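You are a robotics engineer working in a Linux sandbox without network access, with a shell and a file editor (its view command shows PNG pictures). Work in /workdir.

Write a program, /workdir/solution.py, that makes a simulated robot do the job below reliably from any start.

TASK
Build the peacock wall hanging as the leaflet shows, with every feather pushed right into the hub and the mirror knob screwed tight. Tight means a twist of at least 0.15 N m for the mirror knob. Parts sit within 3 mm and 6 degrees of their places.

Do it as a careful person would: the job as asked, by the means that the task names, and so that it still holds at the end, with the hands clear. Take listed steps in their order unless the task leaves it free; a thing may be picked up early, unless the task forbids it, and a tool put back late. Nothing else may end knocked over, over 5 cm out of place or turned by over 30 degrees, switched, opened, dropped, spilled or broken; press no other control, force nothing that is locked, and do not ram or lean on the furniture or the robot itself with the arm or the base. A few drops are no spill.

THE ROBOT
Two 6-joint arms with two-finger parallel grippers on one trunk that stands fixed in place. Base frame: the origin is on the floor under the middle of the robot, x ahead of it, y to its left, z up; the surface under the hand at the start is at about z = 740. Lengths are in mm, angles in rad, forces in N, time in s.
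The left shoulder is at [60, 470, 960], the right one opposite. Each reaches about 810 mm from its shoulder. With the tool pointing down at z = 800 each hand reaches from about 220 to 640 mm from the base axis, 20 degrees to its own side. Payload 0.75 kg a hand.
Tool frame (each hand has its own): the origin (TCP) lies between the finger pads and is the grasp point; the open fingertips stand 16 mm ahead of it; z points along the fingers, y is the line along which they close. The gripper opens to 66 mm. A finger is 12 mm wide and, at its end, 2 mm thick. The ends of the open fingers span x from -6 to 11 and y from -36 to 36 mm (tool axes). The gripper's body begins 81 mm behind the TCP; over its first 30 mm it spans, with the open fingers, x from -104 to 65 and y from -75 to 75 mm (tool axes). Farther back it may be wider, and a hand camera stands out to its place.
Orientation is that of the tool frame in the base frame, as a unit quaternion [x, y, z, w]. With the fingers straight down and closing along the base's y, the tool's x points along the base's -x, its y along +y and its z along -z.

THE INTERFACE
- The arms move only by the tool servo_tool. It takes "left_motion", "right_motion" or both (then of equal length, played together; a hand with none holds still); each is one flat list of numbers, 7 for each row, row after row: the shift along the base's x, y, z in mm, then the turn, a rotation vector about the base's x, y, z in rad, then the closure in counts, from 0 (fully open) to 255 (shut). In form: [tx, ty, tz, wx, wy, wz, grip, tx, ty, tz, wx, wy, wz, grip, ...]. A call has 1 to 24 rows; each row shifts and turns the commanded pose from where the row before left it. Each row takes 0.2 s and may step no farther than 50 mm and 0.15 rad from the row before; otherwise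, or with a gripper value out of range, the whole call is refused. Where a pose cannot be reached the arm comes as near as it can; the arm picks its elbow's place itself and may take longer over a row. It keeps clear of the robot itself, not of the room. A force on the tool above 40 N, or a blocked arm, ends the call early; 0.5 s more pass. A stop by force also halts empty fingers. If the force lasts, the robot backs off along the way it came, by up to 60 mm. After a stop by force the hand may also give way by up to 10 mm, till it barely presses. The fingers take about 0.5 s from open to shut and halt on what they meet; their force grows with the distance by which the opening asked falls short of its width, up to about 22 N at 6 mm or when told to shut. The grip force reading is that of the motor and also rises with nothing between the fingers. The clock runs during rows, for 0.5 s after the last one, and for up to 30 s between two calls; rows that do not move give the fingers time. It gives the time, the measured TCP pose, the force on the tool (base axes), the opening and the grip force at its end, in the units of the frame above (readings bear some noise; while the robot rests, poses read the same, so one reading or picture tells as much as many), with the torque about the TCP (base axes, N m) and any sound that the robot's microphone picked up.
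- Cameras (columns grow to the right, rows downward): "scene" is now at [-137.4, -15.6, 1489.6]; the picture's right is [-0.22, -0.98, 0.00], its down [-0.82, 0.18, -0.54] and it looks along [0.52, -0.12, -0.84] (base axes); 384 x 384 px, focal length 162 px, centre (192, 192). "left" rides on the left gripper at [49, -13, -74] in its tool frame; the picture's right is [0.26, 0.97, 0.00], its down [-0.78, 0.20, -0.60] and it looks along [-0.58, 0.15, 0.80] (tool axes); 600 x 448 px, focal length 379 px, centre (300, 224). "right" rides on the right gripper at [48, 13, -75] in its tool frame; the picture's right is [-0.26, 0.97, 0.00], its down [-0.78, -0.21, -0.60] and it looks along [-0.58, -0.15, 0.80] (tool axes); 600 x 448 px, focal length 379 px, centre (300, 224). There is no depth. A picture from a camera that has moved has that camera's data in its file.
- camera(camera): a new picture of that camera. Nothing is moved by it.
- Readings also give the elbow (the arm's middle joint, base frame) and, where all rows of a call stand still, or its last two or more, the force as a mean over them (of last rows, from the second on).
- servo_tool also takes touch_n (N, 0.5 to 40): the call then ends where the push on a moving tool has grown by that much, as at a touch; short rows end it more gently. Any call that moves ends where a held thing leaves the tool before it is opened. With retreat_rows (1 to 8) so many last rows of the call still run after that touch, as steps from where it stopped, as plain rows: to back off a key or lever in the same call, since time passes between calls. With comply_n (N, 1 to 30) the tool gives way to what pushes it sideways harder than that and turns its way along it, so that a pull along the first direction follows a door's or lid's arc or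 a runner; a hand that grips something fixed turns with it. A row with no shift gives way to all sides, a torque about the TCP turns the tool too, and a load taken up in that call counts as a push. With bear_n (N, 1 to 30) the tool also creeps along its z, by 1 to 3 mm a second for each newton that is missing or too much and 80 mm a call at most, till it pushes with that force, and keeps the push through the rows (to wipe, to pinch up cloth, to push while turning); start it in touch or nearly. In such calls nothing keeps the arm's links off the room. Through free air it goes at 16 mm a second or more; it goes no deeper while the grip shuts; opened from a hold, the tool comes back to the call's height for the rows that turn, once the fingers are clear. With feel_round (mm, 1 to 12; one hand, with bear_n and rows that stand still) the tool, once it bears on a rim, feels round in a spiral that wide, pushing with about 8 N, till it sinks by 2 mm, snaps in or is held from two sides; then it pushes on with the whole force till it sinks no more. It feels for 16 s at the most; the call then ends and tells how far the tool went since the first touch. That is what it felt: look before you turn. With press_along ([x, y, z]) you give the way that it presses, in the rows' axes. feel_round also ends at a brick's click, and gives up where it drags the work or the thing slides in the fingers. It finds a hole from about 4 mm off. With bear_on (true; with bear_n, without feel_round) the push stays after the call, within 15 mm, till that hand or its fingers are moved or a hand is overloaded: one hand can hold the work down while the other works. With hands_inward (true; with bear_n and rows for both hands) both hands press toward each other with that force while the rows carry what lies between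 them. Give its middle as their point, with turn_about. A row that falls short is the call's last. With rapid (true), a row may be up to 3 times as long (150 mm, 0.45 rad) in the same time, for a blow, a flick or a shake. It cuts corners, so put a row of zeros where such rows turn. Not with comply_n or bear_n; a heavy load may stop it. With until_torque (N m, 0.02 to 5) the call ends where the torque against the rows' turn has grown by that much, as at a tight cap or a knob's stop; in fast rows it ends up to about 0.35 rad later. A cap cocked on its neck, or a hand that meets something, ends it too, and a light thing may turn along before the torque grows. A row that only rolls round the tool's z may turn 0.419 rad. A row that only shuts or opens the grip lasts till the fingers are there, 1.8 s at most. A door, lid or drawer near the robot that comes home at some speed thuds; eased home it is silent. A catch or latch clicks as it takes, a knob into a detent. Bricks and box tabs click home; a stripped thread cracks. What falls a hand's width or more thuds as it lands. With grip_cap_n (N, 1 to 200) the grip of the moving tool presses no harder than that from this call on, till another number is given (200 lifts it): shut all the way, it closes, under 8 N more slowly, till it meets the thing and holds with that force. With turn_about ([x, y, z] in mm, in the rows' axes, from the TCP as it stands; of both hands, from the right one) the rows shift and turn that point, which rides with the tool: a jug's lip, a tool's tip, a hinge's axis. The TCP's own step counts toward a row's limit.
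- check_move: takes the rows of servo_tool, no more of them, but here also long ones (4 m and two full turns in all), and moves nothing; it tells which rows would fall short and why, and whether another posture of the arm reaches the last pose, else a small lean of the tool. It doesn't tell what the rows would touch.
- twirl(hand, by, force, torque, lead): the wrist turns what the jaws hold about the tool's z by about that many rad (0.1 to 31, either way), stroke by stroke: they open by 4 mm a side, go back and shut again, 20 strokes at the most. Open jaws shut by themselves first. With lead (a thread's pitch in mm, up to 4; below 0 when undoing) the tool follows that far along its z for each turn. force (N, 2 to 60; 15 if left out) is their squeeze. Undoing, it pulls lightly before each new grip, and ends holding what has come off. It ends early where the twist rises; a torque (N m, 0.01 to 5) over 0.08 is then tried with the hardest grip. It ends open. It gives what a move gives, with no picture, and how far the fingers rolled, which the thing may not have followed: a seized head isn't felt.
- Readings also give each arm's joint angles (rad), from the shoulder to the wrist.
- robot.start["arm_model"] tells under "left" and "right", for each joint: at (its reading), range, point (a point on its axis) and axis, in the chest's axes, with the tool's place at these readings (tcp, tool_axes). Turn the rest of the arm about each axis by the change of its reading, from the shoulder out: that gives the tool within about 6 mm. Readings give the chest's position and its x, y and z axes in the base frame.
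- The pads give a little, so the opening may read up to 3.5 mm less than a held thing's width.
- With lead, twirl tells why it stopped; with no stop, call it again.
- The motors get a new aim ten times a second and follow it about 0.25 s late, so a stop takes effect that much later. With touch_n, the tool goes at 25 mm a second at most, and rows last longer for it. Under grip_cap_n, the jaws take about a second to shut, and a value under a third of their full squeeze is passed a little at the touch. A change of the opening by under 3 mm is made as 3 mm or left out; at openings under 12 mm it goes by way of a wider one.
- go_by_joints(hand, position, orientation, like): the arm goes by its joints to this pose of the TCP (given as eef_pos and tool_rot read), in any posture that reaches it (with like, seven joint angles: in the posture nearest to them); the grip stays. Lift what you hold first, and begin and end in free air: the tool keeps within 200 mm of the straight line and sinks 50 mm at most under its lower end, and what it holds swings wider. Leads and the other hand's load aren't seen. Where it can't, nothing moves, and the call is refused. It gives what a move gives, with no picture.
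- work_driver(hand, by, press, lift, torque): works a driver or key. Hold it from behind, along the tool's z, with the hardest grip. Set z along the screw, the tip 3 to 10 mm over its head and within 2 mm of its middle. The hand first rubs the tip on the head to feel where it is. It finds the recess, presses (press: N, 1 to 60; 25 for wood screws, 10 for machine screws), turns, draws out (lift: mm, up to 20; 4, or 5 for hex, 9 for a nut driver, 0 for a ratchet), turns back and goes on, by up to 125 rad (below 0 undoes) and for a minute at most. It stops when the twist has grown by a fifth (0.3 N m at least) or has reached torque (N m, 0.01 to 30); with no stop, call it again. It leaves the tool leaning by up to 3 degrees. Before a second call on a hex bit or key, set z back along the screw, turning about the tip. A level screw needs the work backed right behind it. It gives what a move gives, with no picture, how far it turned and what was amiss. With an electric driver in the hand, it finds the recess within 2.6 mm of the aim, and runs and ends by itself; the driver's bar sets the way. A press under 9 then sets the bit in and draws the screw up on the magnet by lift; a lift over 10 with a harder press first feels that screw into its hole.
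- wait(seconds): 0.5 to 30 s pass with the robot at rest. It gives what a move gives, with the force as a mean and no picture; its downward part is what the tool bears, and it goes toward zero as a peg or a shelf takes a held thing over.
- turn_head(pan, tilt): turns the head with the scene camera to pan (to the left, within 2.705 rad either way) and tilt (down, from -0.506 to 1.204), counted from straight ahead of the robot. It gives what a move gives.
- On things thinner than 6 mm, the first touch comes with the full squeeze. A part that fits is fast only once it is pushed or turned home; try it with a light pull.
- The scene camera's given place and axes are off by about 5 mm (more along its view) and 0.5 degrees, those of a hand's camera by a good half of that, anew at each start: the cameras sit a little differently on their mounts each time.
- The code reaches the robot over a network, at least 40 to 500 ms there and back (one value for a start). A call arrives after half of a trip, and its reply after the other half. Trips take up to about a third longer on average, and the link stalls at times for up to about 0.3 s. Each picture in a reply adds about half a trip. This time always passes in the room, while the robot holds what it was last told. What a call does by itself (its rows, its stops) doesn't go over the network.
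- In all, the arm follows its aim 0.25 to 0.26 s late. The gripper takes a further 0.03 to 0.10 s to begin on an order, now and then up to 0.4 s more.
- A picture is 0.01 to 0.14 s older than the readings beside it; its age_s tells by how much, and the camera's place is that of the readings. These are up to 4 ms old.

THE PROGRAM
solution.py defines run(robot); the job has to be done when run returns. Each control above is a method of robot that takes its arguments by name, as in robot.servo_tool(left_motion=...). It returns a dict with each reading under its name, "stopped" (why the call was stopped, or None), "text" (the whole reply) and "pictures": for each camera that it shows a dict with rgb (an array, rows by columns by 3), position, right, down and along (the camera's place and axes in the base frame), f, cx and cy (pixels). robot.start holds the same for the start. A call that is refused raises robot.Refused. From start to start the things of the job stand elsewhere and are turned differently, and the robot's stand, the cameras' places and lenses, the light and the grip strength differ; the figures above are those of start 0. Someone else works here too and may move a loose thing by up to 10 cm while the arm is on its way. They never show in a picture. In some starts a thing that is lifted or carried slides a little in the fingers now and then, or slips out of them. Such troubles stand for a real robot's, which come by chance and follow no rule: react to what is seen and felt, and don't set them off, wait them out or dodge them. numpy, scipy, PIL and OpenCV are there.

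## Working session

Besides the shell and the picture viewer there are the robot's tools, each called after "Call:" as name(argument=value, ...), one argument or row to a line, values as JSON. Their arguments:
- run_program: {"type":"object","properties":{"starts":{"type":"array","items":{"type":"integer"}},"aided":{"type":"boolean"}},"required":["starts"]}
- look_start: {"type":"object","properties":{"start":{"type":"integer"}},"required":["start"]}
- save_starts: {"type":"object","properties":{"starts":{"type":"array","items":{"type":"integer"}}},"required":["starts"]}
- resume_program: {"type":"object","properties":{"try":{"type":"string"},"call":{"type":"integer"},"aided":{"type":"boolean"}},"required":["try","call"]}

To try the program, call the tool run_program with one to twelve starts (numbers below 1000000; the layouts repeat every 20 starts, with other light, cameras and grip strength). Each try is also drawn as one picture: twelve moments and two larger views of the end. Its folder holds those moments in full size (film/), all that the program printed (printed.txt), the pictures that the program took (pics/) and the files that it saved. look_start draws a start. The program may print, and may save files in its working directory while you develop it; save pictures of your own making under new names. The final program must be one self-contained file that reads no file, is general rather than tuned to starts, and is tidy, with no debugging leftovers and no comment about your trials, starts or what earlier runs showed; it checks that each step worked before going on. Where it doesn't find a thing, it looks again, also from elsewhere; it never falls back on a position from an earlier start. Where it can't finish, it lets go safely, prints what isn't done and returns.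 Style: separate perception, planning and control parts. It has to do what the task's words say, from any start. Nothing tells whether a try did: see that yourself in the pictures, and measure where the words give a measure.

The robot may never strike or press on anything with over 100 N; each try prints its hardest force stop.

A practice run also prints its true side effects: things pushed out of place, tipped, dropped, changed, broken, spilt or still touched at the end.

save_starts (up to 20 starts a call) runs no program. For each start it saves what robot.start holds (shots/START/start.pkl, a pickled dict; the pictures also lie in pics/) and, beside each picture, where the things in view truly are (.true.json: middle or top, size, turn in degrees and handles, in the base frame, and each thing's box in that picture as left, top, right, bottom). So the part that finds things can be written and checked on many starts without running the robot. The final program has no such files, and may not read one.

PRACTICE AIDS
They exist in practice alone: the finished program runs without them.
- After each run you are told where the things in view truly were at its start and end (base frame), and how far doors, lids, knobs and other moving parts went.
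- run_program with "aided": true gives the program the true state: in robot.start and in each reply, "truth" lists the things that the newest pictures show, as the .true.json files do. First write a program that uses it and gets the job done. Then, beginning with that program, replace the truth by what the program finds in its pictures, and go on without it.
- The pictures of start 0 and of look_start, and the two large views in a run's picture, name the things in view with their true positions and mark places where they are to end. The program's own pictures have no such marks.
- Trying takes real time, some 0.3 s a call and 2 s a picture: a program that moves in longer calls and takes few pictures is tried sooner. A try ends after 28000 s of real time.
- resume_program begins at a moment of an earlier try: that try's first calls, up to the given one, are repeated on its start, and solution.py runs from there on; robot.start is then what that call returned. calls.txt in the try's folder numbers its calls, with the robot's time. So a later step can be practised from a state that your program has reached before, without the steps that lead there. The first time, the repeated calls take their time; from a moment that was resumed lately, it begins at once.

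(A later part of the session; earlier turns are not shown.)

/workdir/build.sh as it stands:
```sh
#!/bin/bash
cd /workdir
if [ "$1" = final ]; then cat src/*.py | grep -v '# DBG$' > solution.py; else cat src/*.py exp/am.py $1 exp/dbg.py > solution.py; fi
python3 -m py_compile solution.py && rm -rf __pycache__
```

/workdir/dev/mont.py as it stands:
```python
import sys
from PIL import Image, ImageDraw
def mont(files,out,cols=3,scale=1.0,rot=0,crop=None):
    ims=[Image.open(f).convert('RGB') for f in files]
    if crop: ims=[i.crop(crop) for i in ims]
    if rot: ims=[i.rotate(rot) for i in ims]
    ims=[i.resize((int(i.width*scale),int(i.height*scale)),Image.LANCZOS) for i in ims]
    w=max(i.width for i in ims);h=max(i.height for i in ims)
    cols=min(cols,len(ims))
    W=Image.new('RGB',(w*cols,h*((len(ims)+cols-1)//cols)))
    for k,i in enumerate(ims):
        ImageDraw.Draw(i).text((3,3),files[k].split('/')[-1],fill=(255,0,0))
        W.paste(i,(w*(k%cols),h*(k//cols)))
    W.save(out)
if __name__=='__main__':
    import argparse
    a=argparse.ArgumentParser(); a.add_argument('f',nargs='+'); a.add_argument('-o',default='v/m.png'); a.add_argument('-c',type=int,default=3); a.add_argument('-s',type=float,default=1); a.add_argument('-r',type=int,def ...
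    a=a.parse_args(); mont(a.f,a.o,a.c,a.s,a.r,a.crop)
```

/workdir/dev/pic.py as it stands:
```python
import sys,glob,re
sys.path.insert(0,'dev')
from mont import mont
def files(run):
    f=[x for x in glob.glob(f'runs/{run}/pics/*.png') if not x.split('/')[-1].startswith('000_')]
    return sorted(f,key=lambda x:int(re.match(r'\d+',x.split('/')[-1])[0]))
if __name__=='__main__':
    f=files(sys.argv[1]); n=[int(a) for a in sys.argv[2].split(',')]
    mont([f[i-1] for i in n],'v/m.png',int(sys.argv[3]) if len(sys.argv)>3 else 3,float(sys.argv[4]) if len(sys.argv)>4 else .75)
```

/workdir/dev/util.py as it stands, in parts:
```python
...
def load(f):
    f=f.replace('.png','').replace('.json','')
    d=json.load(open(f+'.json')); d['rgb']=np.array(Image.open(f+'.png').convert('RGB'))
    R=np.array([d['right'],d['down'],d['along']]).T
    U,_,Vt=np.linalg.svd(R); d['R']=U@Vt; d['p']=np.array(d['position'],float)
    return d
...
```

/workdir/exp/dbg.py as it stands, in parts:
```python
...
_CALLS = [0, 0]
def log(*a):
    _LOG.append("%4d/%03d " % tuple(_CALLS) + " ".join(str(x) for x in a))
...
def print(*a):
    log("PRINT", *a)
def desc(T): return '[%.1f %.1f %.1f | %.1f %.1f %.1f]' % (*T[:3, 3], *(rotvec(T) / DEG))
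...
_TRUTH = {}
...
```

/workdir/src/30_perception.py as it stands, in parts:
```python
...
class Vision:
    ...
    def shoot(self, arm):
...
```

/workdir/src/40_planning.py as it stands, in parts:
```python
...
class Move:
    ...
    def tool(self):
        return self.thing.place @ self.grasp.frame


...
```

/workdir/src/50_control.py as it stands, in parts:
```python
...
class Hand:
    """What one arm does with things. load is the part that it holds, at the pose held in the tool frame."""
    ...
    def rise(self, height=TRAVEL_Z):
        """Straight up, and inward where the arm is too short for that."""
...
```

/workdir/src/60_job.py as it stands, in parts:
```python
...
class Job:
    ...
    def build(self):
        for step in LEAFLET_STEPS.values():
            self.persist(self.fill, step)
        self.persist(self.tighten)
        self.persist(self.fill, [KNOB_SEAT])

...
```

Call:
run_program(
  starts=[4400,4401,4402,4403,4404,4405,4406,4407,4408,4409,4410,4411],
  aided=true,
)

```text
start 4400: the program ran to its end; ended at 1412 s after 772 calls; force stops 0; side effects: none; picture: runs/055_start4400/film.png
truly, at the start (base frame, mm): peacock board middle [408.0, -76.0, 766.0], turned 9.0 degrees; long feather middle [252.0, 247.0, 750.0], turned -91.0 degrees; short feather middle [286.0, -267.0, 750.0], turned 167.0 degrees; long feather middle [310.0, 247.0, 750.0], turned -91.0 degrees; short feather middle [300.0, -322.0, 750.0], turned 0.0 degrees; long feather middle [368.0, 246.0, 750.0], turned -91.0 degrees; short feather middle [300.0, -378.0, 750.0], turned 0.0 degrees; long feather middle [426.0, 245.0, 750.0], turned -91.0 degrees; short feather middle [300.0, -434.0, 750.0], turned 0.0 degrees; long feather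 middle [645.0, 282.0, 745.0], turned -51.0 degrees; peacock wing middle [411.0, -301.0, 750.0], turned -90.0 degrees; peacock wing middle [499.0, -303.0, 750.0], turned -90.0 degrees; peacock body middle [477.0, -417.0, 750.0], turned -90.0 degrees; mirror knob middle [374.0, -416.0, 752.0], turned -90.0 degrees; peacock piece tray middle [400.0, -350.0, 746.0], turned -90.0 degrees; long feather tray middle [368.0, 246.0, 746.0], turned -91.0 degrees
truly, at the end (base frame, mm): peacock board middle [353.0, -76.0, 766.0], turned 5.0 degrees; long feather middle [439.0, -98.0, 755.0], turned 15.0 degrees; short feather middle [409.0, -83.0, 755.0], turned 37.0 degrees; long feather middle [297.0, -60.0, 755.0], turned 134.0 degrees; short feather middle [374.0, -59.0, 755.0], turned 74.0 degrees; long feather middle [349.0, -36.0, 755.0], turned 95.0 degrees; short feather middle [330.0, -63.0, 755.0], turned 115.0 degrees; long feather middle [405.0, -50.0, 755.0], turned 56.0 degrees; short feather middle [299.0, -93.0, 755.0], turned 154.0 degrees; long feather middle [273.0, -113.0, 755.0], turned 175.0 degrees; peacock wing middle [327.0, -140.0, 770.0], turned 5.0 degrees; peacock wing middle [390.0, -134.0, 770.0], turned 5.0 degrees; peacock body middle [357.0, -106.0, 780.0], turned 5.0 degrees; mirror knob middle [358.0, -133.0, 792.0], turned -99.0 degrees; peacock piece tray middle [400.0, -350.0, 746.0], turned -90.0 degrees; long feather tray middle [368.0, 246.0, 746.0], turned -91.0 degrees
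 181/060 stopped in row 13 (left hand): the held thing left the tool; the c
 343/109 stopped in row 13 (right hand): the held thing left the tool; the 
 403/121 the long feather has slipped out
 404/121 stopped in row 1 (right hand): the held thing left the tool; the c
 772/185 The peacock is built, and its knob is tight.
{} moves 22 [772, 185] real 2417 cpu 86

start 4401: the program ran to its end; ended at 1210 s after 709 calls; force stops 0; side effects: none; picture: runs/055_start4401/film.png
truly, at the start (base frame, mm): peacock board middle [417.0, -65.0, 766.0], turned -177.0 degrees; long feather middle [285.0, 268.0, 750.0], turned -72.0 degrees; short feather middle [288.0, -306.0, 750.0], turned 12.0 degrees; long feather middle [340.0, 286.0, 750.0], turned -72.0 degrees; short feather middle [305.0, -359.0, 750.0], turned 47.0 degrees; long feather middle [396.0, 304.0, 750.0], turned -72.0 degrees; short feather middle [311.0, -415.0, 750.0], turned 12.0 degrees; long feather middle [451.0, 323.0, 750.0], turned -72.0 degrees; short feather middle [323.0, -470.0, 750.0], turned 12.0 degrees; long feather middle [512.0, 367.0, 750.0], turned -66.0 degrees; peacock wing middle [394.0, -359.0, 750.0], turned 31.0 degrees; peacock wing middle [490.0, -320.0, 750.0], turned 155.0 degrees; peacock body middle [492.0, -417.0, 750.0], turned -78.0 degrees; mirror knob middle [392.0, -437.0, 752.0], turned -78.0 degrees; peacock piece tray middle [403.0, -367.0, 746.0], turned -78.0 degrees; long feather tray middle [396.0, 304.0, 746.0], turned -72.0 degrees
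truly, at the end (base frame, mm): peacock board middle [374.0, -77.0, 766.0], turned -174.0 degrees; long feather middle [288.0, -55.0, 755.0], turned -164.0 degrees; short feather middle [354.0, -95.0, 755.0], turned -103.0 degrees; long feather middle [378.0, -117.0, 755.0], turned -84.0 degrees; long feather middle [430.0, -92.0, 755.0], turned -44.0 degrees; long feather middle [454.0, -39.0, 755.0], turned -4.0 degrees; short feather middle [318.0, -70.0, 755.0], turned -143.0 degrees; long feather middle [321.0, -102.0, 755.0], turned -125.0 degrees; peacock wing middle [399.0, -12.0, 770.0], turned -174.0 degrees; peacock wing middle [337.0, -18.0, 770.0], turned -174.0 degrees; peacock body middle [370.0, -47.0, 780.0], turned -175.0 degrees; mirror knob middle [368.0, -20.0, 792.0], turned -89.0 degrees; peacock piece tray middle [403.0, -367.0, 746.0], turned -78.0 degrees; long feather tray middle [396.0, 304.0, 746.0], turned -72.0 degrees
 181/061 the long feather is not where it was
 709/172 The peacock is built, and its knob is tight.
{'enter short feather': 1, 'alias 0 5': 1, 'alias 4 5': 1, 'enter long feather': 2} moves 19 [709, 172] real 2209 cpu 73

start 4402: the program ran to its end; ended at 1294 s after 758 calls; force stops 0; side effects: none; picture: runs/055_start4402/film.png
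truly, at the start (base frame, mm): peacock board middle [412.0, 76.0, 766.0], turned -15.0 degrees; long feather middle [276.0, 454.0, 750.0], turned -103.0 degrees; short feather middle [309.0, -177.0, 750.0], turned -56.0 degrees; long feather middle [333.0, 441.0, 750.0], turned -103.0 degrees; short feather middle [286.0, -234.0, 750.0], turned -7.0 degrees; long feather middle [389.0, 428.0, 750.0], turned -103.0 degrees; short feather middle [279.0, -290.0, 750.0], turned -7.0 degrees; long feather middle [446.0, 415.0, 750.0], turned -103.0 degrees; short feather middle [272.0, -345.0, 750.0], turned -7.0 degrees; long feather middle [502.0, 401.0, 750.0], turned -103.0 degrees; peacock wing middle [400.0, -206.0, 750.0], turned 151.0 degrees; peacock wing middle [488.0, -204.0, 750.0], turned 139.0 degrees; peacock body middle [449.0, -351.0, 750.0], turned -97.0 degrees; mirror knob middle [348.0, -337.0, 752.0], turned -97.0 degrees; long feather tray middle [389.0, 428.0, 746.0], turned -103.0 degrees; peacock piece tray middle [382.0, -274.0, 746.0], turned -97.0 degrees
truly, at the end (base frame, mm): peacock board middle [368.0, 71.0, 766.0], turned -18.0 degrees; long feather middle [427.0, 74.0, 755.0], turned 32.0 degrees; short feather middle [352.0, 93.0, 755.0], turned 93.0 degrees; long feather middle [380.0, 110.0, 755.0], turned 73.0 degrees; short feather middle [417.0, 42.0, 755.0], turned 12.0 degrees; long feather middle [439.0, 17.0, 755.0], turned -7.0 degrees; short feather middle [394.0, 79.0, 755.0], turned 52.0 degrees; long feather middle [322.0, 107.0, 755.0], turned 112.0 degrees; short feather middle [311.0, 75.0, 755.0], turned 135.0 degrees; long feather middle [279.0, 68.0, 755.0], turned 152.0 degrees; peacock wing middle [320.0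, 22.0, 770.0], turned -18.0 degrees; peacock wing middle [379.0, 3.0, 770.0], turned -18.0 degrees; peacock body middle [360.0, 42.0, 780.0], turned -18.0 degrees; mirror knob middle [351.0, 17.0, 792.0], turned -102.0 degrees; long feather tray middle [389.0, 428.0, 746.0], turned -103.0 degrees; peacock piece tray middle [382.0, -274.0, 746.0], turned -97.0 degrees
 441/137 the body is not where it was
 758/178 The peacock is built, and its knob is tight.
{'approach': 1, 'alias 0 1': 1, 'refit long feather': 1} moves 24 [758, 178] real 2341 cpu 89

start 4403: the program ran to its end; ended at 1225 s after 647 calls; force stops 0; side effects: none; picture: runs/055_start4403/film.png
truly, at the start (base frame, mm): peacock board middle [481.0, 7.0, 766.0], turned 5.0 degrees; long feather middle [369.0, 314.0, 750.0], turned -82.0 degrees; short feather middle [400.0, -266.0, 750.0], turned 0.0 degrees; long feather middle [427.0, 322.0, 750.0], turned -82.0 degrees; short feather middle [400.0, -322.0, 750.0], turned 0.0 degrees; long feather middle [484.0, 330.0, 750.0], turned -82.0 degrees; short feather middle [400.0, -378.0, 750.0], turned 0.0 degrees; long feather middle [542.0, 338.0, 750.0], turned -82.0 degrees; short feather middle [400.0, -434.0, 750.0], turned 0.0 degrees; long feather middle [599.0, 346.0, 750.0], turned -82.0 degrees; peacock wing middle [487.0, -268.0, 750.0], turned -176.0 degrees; peacock wing middle [599.0, -303.0, 750.0], turned -90.0 degrees; peacock body middle [577.0, -417.0, 750.0], turned -90.0 degrees; long feather tray middle [484.0, 330.0, 746.0], turned -82.0 degrees; peacock piece tray middle [500.0, -350.0, 746.0], turned -90.0 degrees
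truly, at the end (base frame, mm): peacock board middle [389.0, -72.0, 766.0], turned -2.0 degrees; long feather middle [390.0, -32.0, 755.0], turned 89.0 degrees; long feather middle [471.0, -105.0, 755.0], turned 7.0 degrees; short feather middle [367.0, -56.0, 755.0], turned 109.0 degrees; long feather middle [335.0, -50.0, 755.0], turned 129.0 degrees; short feather middle [333.0, -82.0, 755.0], turned 146.0 degrees; long feather middle [444.0, -54.0, 755.0], turned 48.0 degrees; short feather middle [410.0, -57.0, 755.0], turned 70.0 degrees; long feather middle [304.0, -99.0, 755.0], turned 168.0 degrees; peacock wing middle [355.0, -132.0, 770.0], turned -2.0 degrees; peacock wing middle [418.0, -134.0, 770.0], turned -2.0 degrees; peacock body middle [389.0, -102.0, 780.0], turned -2.0 degrees; long feather tray middle [484.0, 330.0, 746.0], turned -82.0 degrees; peacock piece tray middle [500.0, -350.0, 746.0], turned -90.0 degrees
 647/153 The peacock is built, and its knob is tight.
{} moves 17 [647, 153] real 2239 cpu 75

start 4404: the program ran to its end; ended at 1415 s after 761 calls; force stops 0; side effects: none; picture: runs/055_start4404/film.png
truly, at the start (base frame, mm): peacock board middle [428.0, -32.0, 766.0], turned -25.0 degrees; long feather middle [332.0, 273.0, 750.0], turned -81.0 degrees; short feather middle [331.0, -268.0, 750.0], turned -84.0 degrees; long feather middle [389.0, 282.0, 750.0], turned -81.0 degrees; short feather middle [322.0, -327.0, 750.0], turned -5.0 degrees; long feather middle [446.0, 291.0, 750.0], turned -81.0 degrees; short feather middle [317.0, -382.0, 750.0], turned -5.0 degrees; long feather middle [504.0, 301.0, 750.0], turned -81.0 degrees; short feather middle [312.0, -438.0, 750.0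], turned -5.0 degrees; long feather middle [561.0, 310.0, 750.0], turned -81.0 degrees; peacock wing middle [423.0, -291.0, 750.0], turned 63.0 degrees; peacock wing middle [519.0, -308.0, 750.0], turned -30.0 degrees; peacock body middle [490.0, -437.0, 750.0], turned -95.0 degrees; mirror knob middle [388.0, -427.0, 752.0], turned -95.0 degrees; long feather tray middle [446.0, 291.0, 746.0], turned -81.0 degrees; peacock piece tray middle [419.0, -363.0, 746.0], turned -95.0 degrees
truly, at the end (base frame, mm): peacock board middle [369.0, -61.0, 766.0], turned -26.0 degrees; long feather middle [386.0, -24.0, 755.0], turned 65.0 degrees; short feather middle [396.0, -56.0, 755.0], turned 45.0 degrees; long feather middle [282.0, -50.0, 755.0], turned 142.0 degrees; short feather middle [414.0, -96.0, 755.0], turned 5.0 degrees; long feather middle [329.0, -19.0, 755.0], turned 104.0 degrees; short feather middle [357.0, -36.0, 755.0], turned 84.0 degrees; long feather middle [428.0, -66.0, 755.0], turned 24.0 degrees; short feather middle [314.0, -48.0, 755.0], turned 124.0 degrees; long feather middle [432.0, -124.0, 755.0], turned -16.0 degrees; peacock wing middle [314.0, -103.0, 770.0], turned -26.0 degrees; peacock wing middle [370.0, -130.0, 770.0], turned -26.0 degrees; peacock body middle [357.0, -88.0, 780.0], turned -26.0 degrees; peacock piece tray middle [419.0, -363.0, 746.0], turned -95.0 degrees; long feather tray middle [447.0, 291.0, 746.0], turned -81.0 degrees
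 145/049 the short feather is not where it was
 452/144 the fingers did not get round the short feather
 761/185 The peacock is built, and its knob is tight.
{'enter short feather': 1, 'press short feather': 1, 'enter long feather': 2, 'alias 0 3': 1, 'refit short feather': 1, 'enter body': 1} moves 20 [761, 185] real 2497 cpu 82

start 4405: the program ran to its end; ended at 1310 s after 777 calls; force stops 0; side effects: none; picture: runs/055_start4405/film.png
truly, at the start (base frame, mm): peacock board middle [450.0, 102.0, 766.0], turned 10.0 degrees; long feather middle [322.0, 421.0, 750.0], turned -97.0 degrees; short feather middle [353.0, -171.0, 750.0], turned 169.0 degrees; long feather middle [380.0, 413.0, 750.0], turned -97.0 degrees; short feather middle [346.0, -222.0, 750.0], turned -4.0 degrees; long feather middle [437.0, 406.0, 750.0], turned -97.0 degrees; short feather middle [342.0, -278.0, 750.0], turned -4.0 degrees; long feather middle [495.0, 399.0, 750.0], turned -97.0 degrees; short feather middle [339.0, -334.0, 750.0], turned -4.0 degrees; long feather middle [553.0, 391.0, 750.0], turned -97.0 degrees; peacock wing middle [454.0, -250.0, 750.0], turned -106.0 degrees; peacock wing middle [552.0, -187.0, 750.0], turned -135.0 degrees; peacock body middle [516.0, -328.0, 750.0], turned -94.0 degrees; long feather tray middle [437.0, 406.0, 746.0], turned -97.0 degrees; peacock piece tray middle [444.0, -256.0, 746.0], turned -94.0 degrees
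truly, at the end (base frame, mm): peacock board middle [363.0, 43.0, 766.0], turned 14.0 degrees; long feather middle [412.0, 76.0, 755.0], turned 63.0 degrees; short feather middle [381.0, 64.0, 755.0], turned 85.0 degrees; long feather middle [306.0, 50.0, 755.0], turned 144.0 degrees; short feather middle [338.0, 53.0, 755.0], turned 125.0 degrees; long feather middle [452.0, 35.0, 755.0], turned 25.0 degrees; short feather middle [312.0, 18.0, 755.0], turned 164.0 degrees; long feather middle [354.0, 83.0, 755.0], turned 104.0 degrees; short feather middle [420.0, 44.0, 755.0], turned 43.0 degrees; long feather middle [290.0, -6.0, 755.0], turned -176.0 degrees; peacock wing middle [348.0, -25.0, 770.0], turned 14.0 degrees; peacock wing middle [409.0, -10.0, 770.0], turned 14.0 degrees; peacock body middle [372.0, 14.0, 780.0], turned 14.0 degrees; mirror knob middle [377.0, -12.0, 792.0], turned -104.0 degrees; long feather tray middle [437.0, 406.0, 746.0], turned -97.0 degrees; peacock piece tray middle [444.0, -256.0, 746.0], turned -94.0 degrees
 777/189 The peacock is built, and its knob is tight.
{'press short feather': 3, 'enter short feather': 1, 'refit short feather': 2, 'refit long feather': 3} moves 23 [777, 189] real 2388 cpu 83

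start 4406: the program ran to its end; ended at 3947 s after 1801 calls; force stops 0; side effects: none; picture: runs/055_start4406/film.png
truly, at the start (base frame, mm): peacock board middle [502.0, 119.0, 766.0], turned -164.0 degrees; long feather middle [365.0, 491.0, 750.0], turned -98.0 degrees; short feather middle [403.0, -134.0, 750.0], turned -2.0 degrees; long feather middle [422.0, 483.0, 750.0], turned -98.0 degrees; short feather middle [400.0, -190.0, 750.0], turned -2.0 degrees; long feather middle [479.0, 475.0, 750.0], turned -98.0 degrees; short feather middle [398.0, -246.0, 750.0], turned -2.0 degrees; long feather middle [537.0, 467.0, 750.0], turned -98.0 degrees; short feather middle [396.0, -302.0, 750.0], turned -2.0 degrees; long feather middle [707.0, 431.0, 745.0], turned 45.0 degrees; peacock wing middle [489.0, -127.0, 750.0], turned -64.0 degrees; peacock wing middle [573.0, -210.0, 750.0], turned 80.0 degrees; peacock body middle [573.0, -292.0, 750.0], turned -92.0 degrees; mirror knob middle [471.0, -287.0, 752.0], turned -92.0 degrees; long feather tray middle [479.0, 475.0, 746.0], turned -98.0 degrees; peacock piece tray middle [499.0, -222.0, 746.0], turned -92.0 degrees
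truly, at the end (base frame, mm): peacock board middle [377.0, 26.0, 766.0], turned -159.0 degrees; short feather middle [404.0, 20.0, 755.0], turned -47.0 degrees; long feather middle [333.0, -12.0, 755.0], turned -110.0 degrees; short feather middle [362.0, 4.0, 755.0], turned -89.0 degrees; long feather middle [289.0, 24.0, 755.0], turned -149.0 degrees; short feather middle [321.0, 18.0, 755.0], turned -128.0 degrees; long feather middle [391.0, -11.0, 755.0], turned -69.0 degrees; long feather middle [427.0, 63.0, 774.0], turned 15.0 degrees; peacock wing middle [489.0, -127.0, 750.0], turned -64.0 degrees; peacock wing middle [573.0, -210.0, 750.0], turned 80.0 degrees; peacock body middle [573.0, -292.0, 750.0], turned -92.0 degrees; peacock piece tray middle [499.0, -222.0, 746.0], turned -92.0 degrees; long feather tray middle [496.0, 179.0, 760.0], turned -159.0 degrees
 the fingers missed the long feather
1248/429 the fingers missed the long feather
1328/461 the fingers missed the long feather
1358/471 the fingers missed the long feather
1387/481 the fingers missed the long feather
1416/491 the fingers missed the long feather
1493/523 the fingers missed the long feather
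1522/533 the fingers missed the long feather
1551/543 the fingers missed the long feather
1552/543 a step of the leaflet does not come to an end
1580/553 the fingers missed the long feather
1671/590 the fingers missed the long feather
1700/600 the fingers missed the long feather
1729/610 the fingers missed the long feather
1758/620 the fingers missed the long feather
1801/639 too many calls
{'alias 0 10': 1} moves 53 [1801, 639] real 3446 cpu 518

start 4407: the program ran to its end; ended at 1233 s after 746 calls; force stops 0; side effects: none; picture: runs/055_start4407/film.png
truly, at the start (base frame, mm): peacock board middle [492.0, -14.0, 766.0], turned 173.0 degrees; long feather middle [370.0, 342.0, 750.0], turned -96.0 degrees; short feather middle [411.0, -282.0, 750.0], turned -3.0 degrees; long feather middle [428.0, 336.0, 750.0], turned -96.0 degrees; short feather middle [408.0, -338.0, 750.0], turned -3.0 degrees; long feather middle [486.0, 330.0, 750.0], turned -96.0 degrees; short feather middle [405.0, -394.0, 750.0], turned -3.0 degrees; long feather middle [543.0, 324.0, 750.0], turned -96.0 degrees; short feather middle [402.0, -450.0, 750.0], turned -3.0 degrees; long feather middle [719.0, 306.0, 745.0], turned -126.0 degrees; peacock wing middle [494.0, -283.0, 750.0], turned 159.0 degrees; peacock wing middle [589.0, -279.0, 750.0], turned -116.0 degrees; peacock body middle [579.0, -443.0, 750.0], turned -93.0 degrees; mirror knob middle [477.0, -436.0, 752.0], turned -93.0 degrees; peacock piece tray middle [507.0, -371.0, 746.0], turned -93.0 degrees; long feather tray middle [486.0, 330.0, 746.0], turned -96.0 degrees
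truly, at the end (base frame, mm): peacock board middle [379.0, -72.0, 766.0], turned 179.0 degrees; long feather middle [324.0, -91.0, 755.0], turned -130.0 degrees; short feather middle [323.0, -57.0, 755.0], turned -151.0 degrees; long feather middle [295.0, -40.0, 755.0], turned -171.0 degrees; long feather middle [463.0, -43.0, 755.0], turned -11.0 degrees; long feather middle [433.0, -93.0, 755.0], turned -51.0 degrees; long feather middle [378.0, -112.0, 755.0], turned -91.0 degrees; peacock wing middle [411.0, -10.0, 770.0], turned 179.0 degrees; peacock wing middle [348.0, -9.0, 770.0], turned 179.0 degrees; peacock body middle [378.0, -41.0, 780.0], turned 179.0 degrees; mirror knob middle [380.0, -15.0, 791.0], turned -132.0 degrees; peacock piece tray middle [507.0, -370.0, 746.0], turned -93.0 degrees; long feather tray middle [486.0, 330.0, 746.0], turned -96.0 degrees
 458/145 the body is not where it was
 746/183 The peacock is built, and its knob is tight.
{'approach': 2, 'alias 0 7': 1, 'alias 0 2': 2, 'enter long feather': 2, 'alias 0 4': 1} moves 24 [746, 183] real 2238 cpu 95

start 4408: the program ran to its end; ended at 1181 s after 671 calls; force stops 0; side effects: none; picture: runs/055_start4408/film.png
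truly, at the start (base frame, mm): peacock board middle [437.0, 41.0, 766.0], turned -160.0 degrees; long feather middle [328.0, 379.0, 750.0], turned -99.0 degrees; short feather middle [327.0, -179.0, 750.0], turned 1.0 degrees; long feather middle [385.0, 371.0, 750.0], turned -99.0 degrees; short feather middle [328.0, -235.0, 750.0], turned 1.0 degrees; long feather middle [443.0, 362.0, 750.0], turned -99.0 degrees; short feather middle [329.0, -291.0, 750.0], turned 1.0 degrees; long feather middle [500.0, 353.0, 750.0], turned -99.0 degrees; short feather middle [330.0, -347.0, 750.0], turned 1.0 degrees; long feather middle [557.0, 345.0, 750.0], turned -99.0 degrees; peacock wing middle [426.0, -177.0, 750.0], turned -76.0 degrees; peacock wing middle [527.0, -213.0, 750.0], turned -89.0 degrees; peacock body middle [506.0, -327.0, 750.0], turned -89.0 degrees; mirror knob middle [404.0, -328.0, 752.0], turned -89.0 degrees; peacock piece tray middle [428.0, -261.0, 746.0], turned -89.0 degrees
truly, at the end (base frame, mm): peacock board middle [359.0, 52.0, 766.0], turned -156.0 degrees; long feather middle [423.0, 113.0, 755.0], turned 13.0 degrees; short feather middle [385.0, 48.0, 755.0], turned -44.0 degrees; long feather middle [375.0, 16.0, 755.0], turned -66.0 degrees; short feather middle [344.0, 29.0, 755.0], turned -86.0 degrees; long feather middle [317.0, 12.0, 755.0], turned -107.0 degrees; short feather middle [303.0, 42.0, 755.0], turned -125.0 degrees; long feather middle [417.0, 56.0, 755.0], turned -26.0 degrees; short feather middle [404.0, 87.0, 755.0], turned -6.0 degrees; long feather middle [270.0, 46.0, 755.0], turned -146.0 degrees; peacock wing middle [362.0, 121.0, 770.0], turned -156.0 degrees; peacock wing middle [305.0,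 96.0, 770.0], turned -156.0 degrees; peacock body middle [345.0, 80.0, 780.0], turned -156.0 degrees; mirror knob middle [336.0, 104.0, 792.0], turned -114.0 degrees; long feather tray middle [443.0, 362.0, 746.0], turned -99.0 degrees; peacock piece tray middle [428.0, -261.0, 746.0], turned -89.0 degrees
 318/104 the left wing does not show in the fingers
 671/160 The peacock is built, and its knob is tight.
{'press long feather': 1, 'alias 0 1': 2, 'refit left wing': 1, 'approach': 1} moves 18 [671, 160] real 2247 cpu 101

start 4409: the program ran to its end; ended at 1318 s after 741 calls; force stops 0; side effects: none; picture: runs/055_start4409/film.png
truly, at the start (base frame, mm): peacock board middle [397.0, -26.0, 766.0], turned 168.0 degrees; long feather middle [276.0, 405.0, 750.0], turned -98.0 degrees; short feather middle [291.0, -228.0, 750.0], turned 169.0 degrees; long feather middle [334.0, 398.0, 750.0], turned -98.0 degrees; short feather middle [282.0, -275.0, 750.0], turned 0.0 degrees; long feather middle [391.0, 390.0, 750.0], turned -98.0 degrees; short feather middle [283.0, -331.0, 750.0], turned 0.0 degrees; long feather middle [449.0, 382.0, 750.0], turned -98.0 degrees; short feather middle [283.0, -387.0, 750.0], turned 0.0 degrees; long feather middle [633.0, 363.0, 745.0], turned -101.0 degrees; peacock wing middle [408.0, -301.0, 750.0], turned 90.0 degrees; peacock wing middle [473.0, -227.0, 750.0], turned 83.0 degrees; peacock body middle [459.0, -369.0, 750.0], turned -90.0 degrees; mirror knob middle [357.0, -368.0, 752.0], turned -90.0 degrees; peacock piece tray middle [382.0, -302.0, 746.0], turned -90.0 degrees; long feather tray middle [391.0, 390.0, 746.0], turned -98.0 degrees
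truly, at the end (base frame, mm): peacock board middle [357.0, 16.0, 766.0], turned 175.0 degrees; long feather middle [276.0, 52.0, 755.0], turned -174.0 degrees; short feather middle [334.0, 1.0, 755.0], turned -114.0 degrees; long feather middle [408.0, -10.0, 755.0], turned -56.0 degrees; short feather middle [413.0, 24.0, 755.0], turned -34.0 degrees; long feather middle [353.0, -24.0, 755.0], turned -95.0 degrees; short feather middle [377.0, -2.0, 755.0], turned -77.0 degrees; long feather middle [300.0, 1.0, 755.0], turned -135.0 degrees; short feather middle [303.0, 33.0, 755.0], turned -154.0 degrees; long feather middle [443.0, 38.0, 755.0], turned -16.0 degrees; peacock wing middle [393.0, 75.0, 770.0], turned 175.0 degrees; peacock wing middle [331.0, 80.0, 770.0], turned 174.0 degrees; peacock body middle [358.0, 46.0, 780.0], turned 174.0 degrees; mirror knob middle [362.0, 72.0, 792.0], turned -96.0 degrees; long feather tray middle [391.0, 390.0, 746.0], turned -98.0 degrees; peacock piece tray middle [382.0, -302.0, 746.0], turned -90.0 degrees
 371/113 the left wing does not go in
 477/149 the body is not where it was
 505/160 the knob does not show in the fingers
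 741/176 The peacock is built, and its knob is tight.
{'alias 0 4': 1, 'alias 0 8': 1, 'enter left wing': 5, 'press left wing': 2, 'refit body': 1, 'approach': 1} moves 17 [741, 176] real 2504 cpu 70

start 4410: the program ran to its end; ended at 1381 s after 809 calls; force stops 0; side effects: none; picture: runs/055_start4410/film.png
truly, at the start (base frame, mm): peacock board middle [421.0, -4.0, 766.0], turned 162.0 degrees; long feather middle [299.0, 315.0, 750.0], turned -87.0 degrees; short feather middle [329.0, -242.0, 750.0], turned 167.0 degrees; long feather middle [357.0, 318.0, 750.0], turned -87.0 degrees; short feather middle [341.0, -320.0, 750.0], turned -3.0 degrees; long feather middle [415.0, 321.0, 750.0], turned -87.0 degrees; short feather middle [338.0, -375.0, 750.0], turned -3.0 degrees; long feather middle [472.0, 324.0, 750.0], turned -87.0 degrees; short feather middle [336.0, -431.0, 750.0], turned -3.0 degrees; long feather middle [671.0, 310.0, 745.0], turned -130.0 degrees; peacock wing middle [434.0, -290.0, 750.0], turned -73.0 degrees; peacock wing middle [527.0, -267.0, 750.0], turned 23.0 degrees; peacock body middle [513.0, -422.0, 750.0], turned -93.0 degrees; mirror knob middle [411.0, -417.0, 752.0], turned -93.0 degrees; long feather tray middle [415.0, 321.0, 746.0], turned -87.0 degrees; peacock piece tray middle [439.0, -352.0, 746.0], turned -93.0 degrees
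truly, at the end (base frame, mm): peacock board middle [350.0, 29.0, 766.0], turned 164.0 degrees; long feather middle [278.0, 82.0, 755.0], turned 173.0 degrees; short feather middle [406.0, 25.0, 755.0], turned -48.0 degrees; long feather middle [439.0, 35.0, 755.0], turned -26.0 degrees; short feather middle [367.0, 8.0, 755.0], turned -85.0 degrees; long feather middle [338.0, -9.0, 755.0], turned -107.0 degrees; short feather middle [325.0, 21.0, 755.0], turned -126.0 degrees; long feather middle [292.0, 25.0, 755.0], turned -146.0 degrees; short feather middle [300.0, 56.0, 755.0], turned -164.0 degrees; long feather middle [396.0, -6.0, 755.0], turned -67.0 degrees; peacock wing middle [397.0, 80.0, 770.0], turned 163.0 degrees; peacock wing middle [337.0, 97.0, 770.0], turned 164.0 degrees; peacock body middle [357.0, 59.0, 780.0], turned 164.0 degrees; mirror knob middle [366.0, 84.0, 792.0], turned -95.0 degrees; peacock piece tray middle [440.0, -353.0, 746.0], turned -92.0 degrees; long feather tray middle [415.0, 321.0, 746.0], turned -87.0 degrees
 105/037 the fingers did not get round the short feather
 175/061 the fingers missed the short feather
 809/195 The peacock is built, and its knob is tight.
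{'approach': 4, 'alias 29 33': 1, 'alias 24 32': 1, 'enter long feather': 2, 'alias 0 13': 1, 'alias 0 9': 1, 'alias 0 2': 1, 'refit short feather': 1, 'press left wing': 2, 'refit left wing': 1, 'enter right wing': 2} moves 24 [809, 195] real 2616 cpu 153

start 4411: the program ran to its end; ended at 1661 s after 798 calls; force stops 0; side effects: none; picture: runs/055_start4411/film.png
truly, at the start (base frame, mm): peacock board middle [472.0, 29.0, 766.0], turned -95.0 degrees; long feather middle [339.0, 379.0, 750.0], turned -100.0 degrees; short feather middle [331.0, -205.0, 750.0], turned -176.0 degrees; long feather middle [397.0, 369.0, 750.0], turned -100.0 degrees; short feather middle [350.0, -272.0, 750.0], turned 0.0 degrees; long feather middle [454.0, 359.0, 750.0], turned -100.0 degrees; short feather middle [350.0, -328.0, 750.0], turned 0.0 degrees; long feather middle [511.0, 348.0, 750.0], turned -100.0 degrees; short feather middle [350.0, -384.0, 750.0], turned 0.0 degrees; long feather middle [568.0, 338.0, 750.0], turned -100.0 degrees; peacock wing middle [448.0, -222.0, 750.0], turned -1.0 degrees; peacock wing middle [533.0, -281.0, 750.0], turned -32.0 degrees; peacock body middle [527.0, -367.0, 750.0], turned -90.0 degrees; mirror knob middle [424.0, -366.0, 752.0], turned -90.0 degrees; peacock piece tray middle [450.0, -300.0, 746.0], turned -90.0 degrees; long feather tray middle [454.0, 358.0, 746.0], turned -100.0 degrees
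truly, at the end (base frame, mm): peacock board middle [335.0, 78.0, 766.0], turned -85.0 degrees; long feather middle [351.0, 134.0, 755.0], turned 45.0 degrees; short feather middle [318.0, 132.0, 755.0], turned 65.0 degrees; long feather middle [376.0, 83.0, 755.0], turned 7.0 degrees; short feather middle [353.0, 58.0, 755.0], turned -14.0 degrees; long feather middle [361.0, 25.0, 755.0], turned -34.0 degrees; short feather middle [328.0, 21.0, 755.0], turned -54.0 degrees; long feather middle [299.0, 158.0, 755.0], turned 84.0 degrees; short feather middle [348.0, 101.0, 755.0], turned 25.0 degrees; long feather middle [313.0, -10.0, 755.0], turned -75.0 degrees; peacock wing middle [271.0, 104.0, 770.0], turned -85.0 degrees; peacock wing middle [277.0, 41.0, 770.0], turned -85.0 degrees; peacock body middle [306.0, 74.0, 780.0], turned -85.0 degrees; mirror knob middle [279.0, 73.0, 791.0], turned -102.0 degrees; long feather tray middle [454.0, 359.0, 746.0], turned -100.0 degrees; peacock piece tray middle [450.0, -300.0, 746.0], turned -90.0 degrees
 241/076 the long feather is not where it was
 798/199 The peacock is built, and its knob is tight.
{'press short feather': 1, 'alias 64 71': 1, 'refit short feather': 3, 'refit long feather': 2, 'approach': 1} moves 25 [798, 199] real 3104 cpu 95
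```

```bash
cd /workdir; python3 dev/ver.py $(ls runs | grep ^055); grep "MOVE\|RETRY\|PRINT\|EXAM" runs/055_start4406/log.txt | cut -c1-190 | sed -n 8,50p
```

```text
055_start4400 tilt 0 seen 13 missing [] max 1.4 mm 2 deg
055_start4401 tilt 0 seen 13 missing [] max 1.1 mm 2 deg
055_start4402 tilt 0 seen 13 missing [] max 1.2 mm 3 deg
055_start4403 tilt 0 seen 13 missing [] max 1.5 mm 2 deg
055_start4404 tilt 0 seen 13 missing [] max 2.1 mm 2 deg
055_start4405 tilt 0 seen 13 missing [] max 1.4 mm 1 deg
055_start4406 tilt 0 seen 10 missing [7, 9, 12] max 404.8 mm 121 deg
055_start4407 tilt 0 seen 13 missing [] max 1.3 mm 1 deg
055_start4408 tilt 0 seen 13 missing [] max 1.2 mm 2 deg
055_start4409 tilt 0 seen 13 missing [] max 2.1 mm 2 deg
055_start4410 tilt 0 seen 13 missing [] max 1.5 mm 2 deg
055_start4411 tilt 0 seen 13 missing [] max 2.1 mm 2 deg
 160/050 MOVE left board [372.2 87.6 752.8 | -0.0 -0.0 -161.9] w6 lean(0 0) cost 0.0 [372.2 67.6 752.8 | -0.0 -0.0 -161.9] 
 173/053 MOVE right short feather [367.7 -135.2 745.4 | 0.0 0.0 -2.4] w24 lean(-10 -0) cost 0.5 seat 2 
 203/063 MOVE left long feather [371.8 541.1 745.1 | -0.0 -0.0 -98.2] w30 lean(0 -0) cost 0.0 seat 4 
 207/065 PRINT Setback: the long feather is not where it was
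 215/068   EXAMINED long feather area 1354 tilt 1 [367.1 512.3 745.0 | -0.6 -0.3 -97.9] 1.0 745.0
 215/068 MOVE left long feather [486.5 524.9 745.6 | -0.0 -0.0 -98.2] w30 lean(0 -0) cost 0.0 seat 4 
 239/076 MOVE left long feather [366.0 512.7 746.0 | -0.0 -0.0 -97.3] w30 lean(10 -0) cost 1.1 seat 8 
 264/084 MOVE left long feather [428.7 534.3 746.0 | -0.0 -0.0 -98.4] w30 lean(10 -0) cost 1.1 seat 5 
 290/092 MOVE left long feather [544.7 517.1 745.6 | -0.0 -0.0 -99.1] w30 lean(20 -0) cost 3.2 seat 6 
 305/097 RETRY alias 0 10
 315/100 MOVE left long feather [670.0 390.3 740.3 | 0.0 0.0 45.0] w7 lean(10 -12) cost 11.1 [585.8 367.0 745.0 | 0.0 0.0 90.0] 
 333/104 MOVE left long feather [585.1 368.1 745.0 | 0.0 0.0 90.1] w30 lean(20 -0) cost 3.2 seat 7 
 343/107 PRINT Setback: stopped in row 16 (left hand): the held thing left the tool; the commanded pose is now the measured one
 352/110   EXAMINED long feather area 740 tilt 12 [540.2 295.2 740.2 | 8.9 -9.5 78.2] 22.0 740.0
 359/113   EXAMINED long feather area 776 tilt 12 [547.3 300.5 741.6 | 11.0 -6.1 80.7] 20.0 741.0
 359/113 MOVE left long feather [547.3 300.5 741.6 | 11.0 -6.1 80.7] w30 lean(-11 -0) cost 0.7 [571.7 363.5 745.0 | 0.0 0.0 150.0] TUMBLED
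 364/113 PRINT Setback: the fingers missed the long feather
 372/116   EXAMINED long feather area 1061 tilt 3 [558.7 290.5 743.0 | 3.1 -1.5 86.7] 6.0 743.0
 372/116 MOVE left long feather [558.7 290.5 743.0 | 3.1 -1.5 86.7] w30 lean(-3 -0) cost 0.7 [571.7 363.5 745.0 | 0.0 0.0 150.0] TUMBLED
 392/119   EXAMINED long feather area 1349 tilt 167 [574.3 412.5 756.2 | -134.5 -100.4 -6.5] 20.0 746.0
 399/122   EXAMINED long feather area 1398 tilt 179 [606.3 334.6 756.7 | -114.3 -138.0 -0.4] 1.0 747.0
 406/125   EXAMINED long feather area 838 tilt 162 [632.0 519.6 778.4 | -86.6 145.0 23.4] 30.0 739.0
 406/125 MOVE left long feather [632.0 519.6 778.4 | -86.6 145.0 23.4] w7 lean(45 -19) cost 6.2 [585.8 427.0 745.0 | 0.0 0.0 90.0] TUMBLED
 411/125 PRINT Setback: the fingers missed the long feather
 418/128   EXAMINED long feather area 1100 tilt 178 [586.8 434.8 770.2 | 116.8 134.3 -0.6] 3.0 757.0
 418/128 MOVE left long feather [586.8 434.8 770.2 | 116.8 134.3 -0.6] w7 lean(42 0) cost 5.6 [585.8 427.0 745.0 | 0.0 0.0 90.0] TUMBLED
 423/128 PRINT Setback: the fingers missed the long feather
 433/132   EXAMINED long feather area 721 tilt 25 [572.4 363.1 743.0 | 11.5 32.5 149.8] 13.0 741.0
 440/135   EXAMINED long feather area 1171 tilt 6 [572.4 363.3 739.5 | 7.6 2.3 150.4] 10.0 739.0
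 440/135 MOVE left long feather [572.4 363.3 739.5 | 7.6 2.3 150.4] w30 lean(-5 -0) cost 0.6 [539.9 363.5 740.0 | 0.0 0.0 30.0] TUMBLED
 462/138   EXAMINED long feather area 1527 tilt 142 [456.3 328.8 765.4 | -88.5 -123.6 -42.4] 63.0 757.0
 469/141   EXAMINED long feather area 1163 tilt 179 [293.5 351.8 768.7 | 179.4 -14.5 -1.5] 2.0 757.0
 476/144   EXAMINED long feather area 1433 tilt 161 [364.6 391.0 749.4 | -107.6 -120.0 1.4] 26.0 739.0
 476/144 MOVE left long feather [364.6 391.0 749.4 | -107.6 -120.0 1.4] w30 lean(-54 0) cost 4.1 [375.8 503.0 745.0 | -0.0 -0.0 -90.0] TUMBLED
 481/144 PRINT Setback: the fingers missed the long feather
 489/147   EXAMINED long feather area 1393 tilt 126 [412.9 339.8 763.6 | 58.6 -112.0 11.2] 83.0 757.0
 496/150   EXAMINED long feather area 1852 tilt 128 [317.2 347.5 763.0 | -96.1 -120.6 -73.7] 67.0 755.0
 503/153   EXAMINED long feather area 2152 tilt 143 [327.1 242.0 765.2 | -150.6 -44.4 -46.6] 63.0 757.0
 503/153 MOVE left long feather [327.1 242.0 765.2 | -150.6 -44.4 -46.6] w30 lean(-66 0) cost 3.1 [375.8 247.0 745.0 | 0.0 0.0 90.0] TUMBLED
 508/153 PRINT Setback: the fingers missed the long feather
 518/157   EXAMINED long feather area 2220 tilt 132 [304.7 340.5 764.9 | -99.9 -116.2 -65.0] 69.0 757.0
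 525/160   EXAMINED long feather area 1547 tilt 163 [335.3 422.1 749.7 | 136.9 112.1 25.7] 23.0 740.0
 532/163   EXAMINED long feather area 1830 tilt 133 [409.5 350.5 764.2 | 37.9 -127.8 6.8] 77.0 757.0
```

```bash
cd /workdir; awk -F/ '$1>=333 && $1<=392' runs/055_start4406/log.txt | grep -v "   fit\|route" | cut -c1-200; python3 - <<'EOF'
import pickle
T,S=pickle.load(open('runs/055_start4406/truth.pkl','rb'))
for n in range(104,120):
    print(n,[(t['name'][:14],[round(c) for c in t['centre']],round(t['yaw']),t.get('tilt')) for t in T.get(n,[]) if ('long' in t['name'] and t['centre'][1]>150)])
EOF
python3 dev/pic.py 055_start4406 107,111,112,113,114,115,116,117,118 3 0.6
```

```text
 333/104 MOVE left long feather [585.1 368.1 745.0 | 0.0 0.0 90.1] w30 lean(20 -0) cost 3.2 seat 7 
 335/105     tray 60 64 [479.9 474.3 740.3 | 0.0 0.0 -8.6]
 335/105     observe [('long feather', [584.0, 421.0, 755.0], 90)]
 337/106     follow long feather 116 146
 339/106   down [-0.1 -0.2 0.5 | -0.3 0.1 -0.1] 48
 340/106   grip 28.5 30.4
 342/107     in hand 133 157 [0.2 0.1 -1.6 | 0.5 -0.3 -0.1] 28.5
 342/107     carry [777, 777, 777, 777, 777, 777, 777, 777, 777, 777, 782, 782, 782, 783, 785, 785, 785, 773, 773, 773, 773, 780, 784, 785, 794, 794, 805, 814, 826, 826, 826, 826, 826, 826, 824, 822, 
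 343/107 STOP stopped in row 16 (left hand): the held thing left the tool; the commanded pose is now the measured one
 343/107 PRINT Setback: stopped in row 16 (left hand): the held thing left the tool; the commanded pose is now the measured one
 352/110   EXAMINED long feather area 740 tilt 12 [540.2 295.2 740.2 | 8.9 -9.5 78.2] 22.0 740.0
 359/113   EXAMINED long feather area 776 tilt 12 [547.3 300.5 741.6 | 11.0 -6.1 80.7] 20.0 741.0
 359/113   righting 153 600 [np.float64(0.7), np.float64(0.7), np.float64(0.8)]
 359/113 MOVE left long feather [547.3 300.5 741.6 | 11.0 -6.1 80.7] w30 lean(-11 -0) cost 0.7 [571.7 363.5 745.0 | 0.0 0.0 150.0] TUMBLED
 363/113   down [-0.3 0.6 -0.5 | 0.3 -0.4 -0.0] 48
 364/113   grip 24.0 30.4
 364/113 PRINT Setback: the fingers missed the long feather
 372/116   EXAMINED long feather area 1061 tilt 3 [558.7 290.5 743.0 | 3.1 -1.5 86.7] 6.0 743.0
 372/116   righting 86 600 [np.float64(0.7), np.float64(0.7), np.float64(0.9)]
 372/116 MOVE left long feather [558.7 290.5 743.0 | 3.1 -1.5 86.7] w30 lean(-3 -0) cost 0.7 [571.7 363.5 745.0 | 0.0 0.0 150.0] TUMBLED
 376/116   down [-0.4 0.4 -1.0 | -0.1 0.1 -0.3] 48
 377/116   grip 28.5 30.4
 378/116     carry [787, 787, 787, 787, 787, 787, 787, 787, 788, 788, 789, 789, 789, 789, 788, 781]
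 381/116   release [571.7 362.4 746.5 | 3.6 -1.2 149.9] [-0.1 -1.0 0.3 | 0.1 -0.2 -0.1]
 392/119   EXAMINED long feather area 1349 tilt 167 [574.3 412.5 756.2 | -134.5 -100.4 -6.5] 20.0 746.0
104 [('long feather', [585, 424, 768], 89, 11), ('long feather t', [479, 475, 746], -98, 0)]
105 [('long feather', [584, 423, 750], 91, 0), ('long feather t', [479, 475, 746], -98, 0)]
106 [('long feather', [584, 423, 750], 91, 0), ('long feather t', [479, 475, 746], -98, 0)]
107 [('long feather', [584, 422, 777], 91, 0), ('long feather t', [479, 475, 746], -98, 0)]
108 [('long feather', [551, 346, 755], 78, 11), ('long feather t', [480, 474, 749], -98, 2)]
109 [('long feather', [551, 346, 750], 81, 6), ('long feather t', [480, 474, 747], -98, 0)]
110 [('long feather', [552, 348, 754], 82, 9), ('long feather t', [481, 475, 749], -97, 1)]
111 [('long feather', [553, 349, 758], 83, 15), ('long feather t', [482, 475, 751], -97, 3)]
112 [('long feather', [554, 349, 756], 83, 12), ('long feather t', [482, 475, 750], -96, 2)]
113 [('long feather', [557, 351, 752], 84, 8), ('long feather t', [484, 476, 748], -96, 1)]
114 [('long feather', [563, 346, 749], 89, 5), ('long feather t', [484, 466, 746], -93, 0)]
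115 [('long feather', [563, 346, 749], 89, 5), ('long feather t', [484, 466, 746], -93, 0)]
116 [('long feather', [563, 346, 749], 89, 5), ('long feather t', [484, 466, 746], -93, 0)]
117 [('long feather', [528, 392, 749], 151, 5), ('long feather t', [387, 386, 746], -34, 0)]
118 [('long feather', [528, 392, 749], 151, 5), ('long feather t', [387, 386, 746], -34, 0)]
119 [('long feather', [528, 392, 749], 151, 5), ('long feather t', [387, 386, 746], -34, 0)]
```

View /workdir/v/m.png

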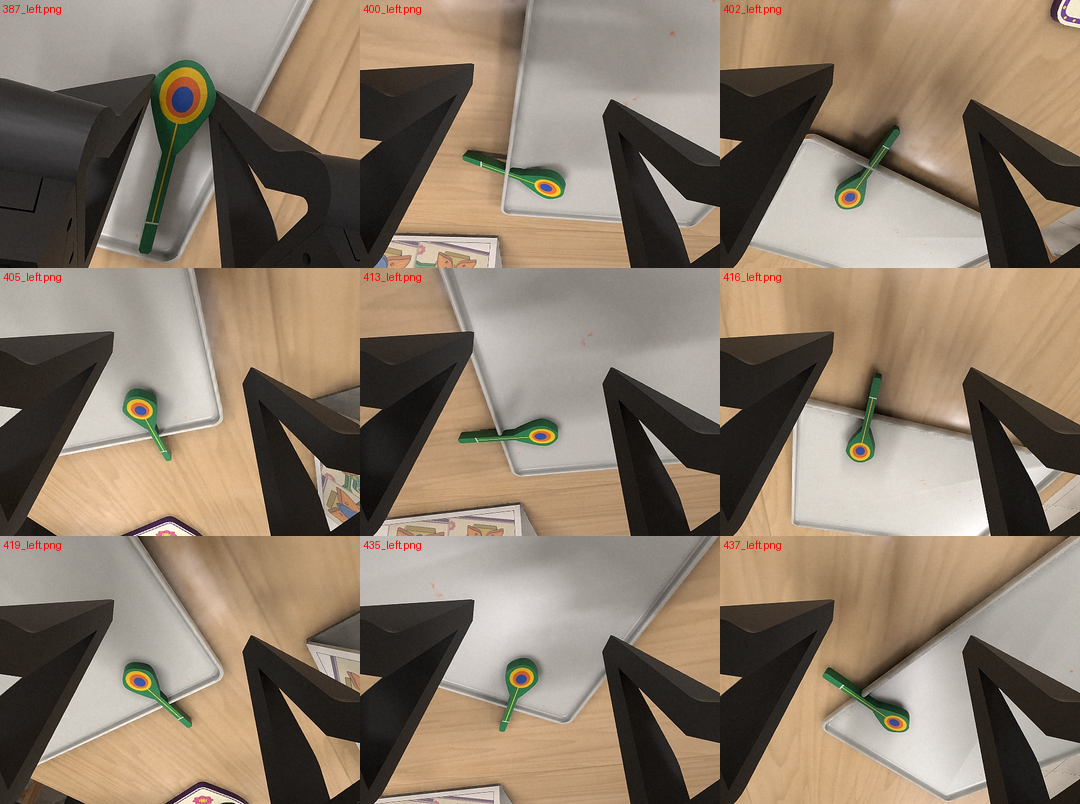

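```bash
cd /workdir; cat resume.sh; ls runs/055_start4406/state_3*; cat > /tmp/x.py <<'EOF'
def resumed(job):
    def put_down(self, place):
        arm = self.arm
        for k in range(7):
            self.rise(arm.tool[2, 3] + 15)
            self.vision.shoot(arm)
            log("PRINT up", desc(arm.tool), arm.opening, arm.reply["left_ft_force"], [([round(c) for c in t['centre']], round(t['yaw']), t.get('tilt')) for t in _TRUTH[_CALLS[1]] if 'long' in t['name'] and t['centre'][1] > 150])
        raise KeyboardInterrupt
    Hand.put_down = put_down
    job.build()
EOF
./resume.sh 055_start4406 364 /tmp/x.py
```

```text
#!/bin/bash
# resume.sh RUN CALL [exp file]
cd /workdir
echo "STATE = '$(cat runs/$1/state_$2.bin)'" > /tmp/state.py
./build.sh "/tmp/state.py $3"
runs/055_start4406/state_30.bin
runs/055_start4406/state_315.bin
runs/055_start4406/state_333.bin
runs/055_start4406/state_345.bin
runs/055_start4406/state_365.bin
runs/055_start4406/state_385.bincat: runs/055_start4406/state_364.bin: No such file or directory
```

Call:
resume_program(
  try="055_start4406",
  call=364,
  aided=true,
)

```text
start 4406: the program ran to its end; ended at 663 s after 0 calls; force stops 0; side effects: pc long5 is still touched; picture: runs/056_start4406/film.png
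truly, at the start (base frame, mm): peacock board middle [502.0, 119.0, 766.0], turned -164.0 degrees; long feather middle [365.0, 491.0, 750.0], turned -98.0 degrees; short feather middle [403.0, -134.0, 750.0], turned -2.0 degrees; long feather middle [422.0, 483.0, 750.0], turned -98.0 degrees; short feather middle [400.0, -190.0, 750.0], turned -2.0 degrees; long feather middle [479.0, 475.0, 750.0], turned -98.0 degrees; short feather middle [398.0, -246.0, 750.0], turned -2.0 degrees; long feather middle [537.0, 467.0, 750.0], turned -98.0 degrees; short feather middle [396.0, -302.0, 750.0], turned -2.0 degrees; long feather middle [707.0, 431.0, 745.0], turned 45.0 degrees; peacock wing middle [489.0, -127.0, 750.0], turned -64.0 degrees; peacock wing middle [573.0, -210.0, 750.0], turned 80.0 degrees; peacock body middle [573.0, -292.0, 750.0], turned -92.0 degrees; mirror knob middle [471.0, -287.0, 752.0], turned -92.0 degrees; long feather tray middle [479.0, 475.0, 746.0], turned -98.0 degrees; peacock piece tray middle [499.0, -222.0, 746.0], turned -92.0 degrees
truly, at the end (base frame, mm): peacock board middle [391.0, 25.0, 766.0], turned -162.0 degrees; long feather middle [461.0, 81.0, 755.0], turned 9.0 degrees; long feather middle [345.0, -10.0, 755.0], turned -112.0 degrees; short feather middle [375.0, 3.0, 755.0], turned -92.0 degrees; long feather middle [302.0, 27.0, 755.0], turned -151.0 degrees; short feather middle [334.0, 19.0, 755.0], turned -131.0 degrees; long feather middle [403.0, -13.0, 755.0], turned -72.0 degrees; long feather middle [563.0, 346.0, 753.0], turned 88.0 degrees; peacock wing middle [489.0, -127.0, 750.0], turned -64.0 degrees; peacock wing middle [573.0, -210.0, 750.0], turned 80.0 degrees; peacock body middle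 [573.0, -292.0, 750.0], turned -92.0 degrees; long feather tray middle [484.0, 467.0, 749.0], turned -93.0 degrees; peacock leaflet middle [808.0, 117.0, 873.0], turned -88.0 degrees; peacock piece tray middle [499.0, -222.0, 746.0], turned -92.0 degrees
   0/000 PRINT CRASH Traceback (most recent call last):
  File "solution.py", line 2899, in run
    job = _JOB[0] = _load(STATE, _Spy(robot))
  File "solution.py", line 2873, in _load
    job, calls = U(io.BytesIO(zlib.decompress(base64.b64decode(text)))).load()
zlib.error: Error -5 while decompressing data: incomplete or truncated stream

{} moves 0 [0, 0] real 0 cpu 0
```

```bash
cd /workdir; ./resume.sh 055_start4406 365 /tmp/x.py
```

```text
(no output)
```

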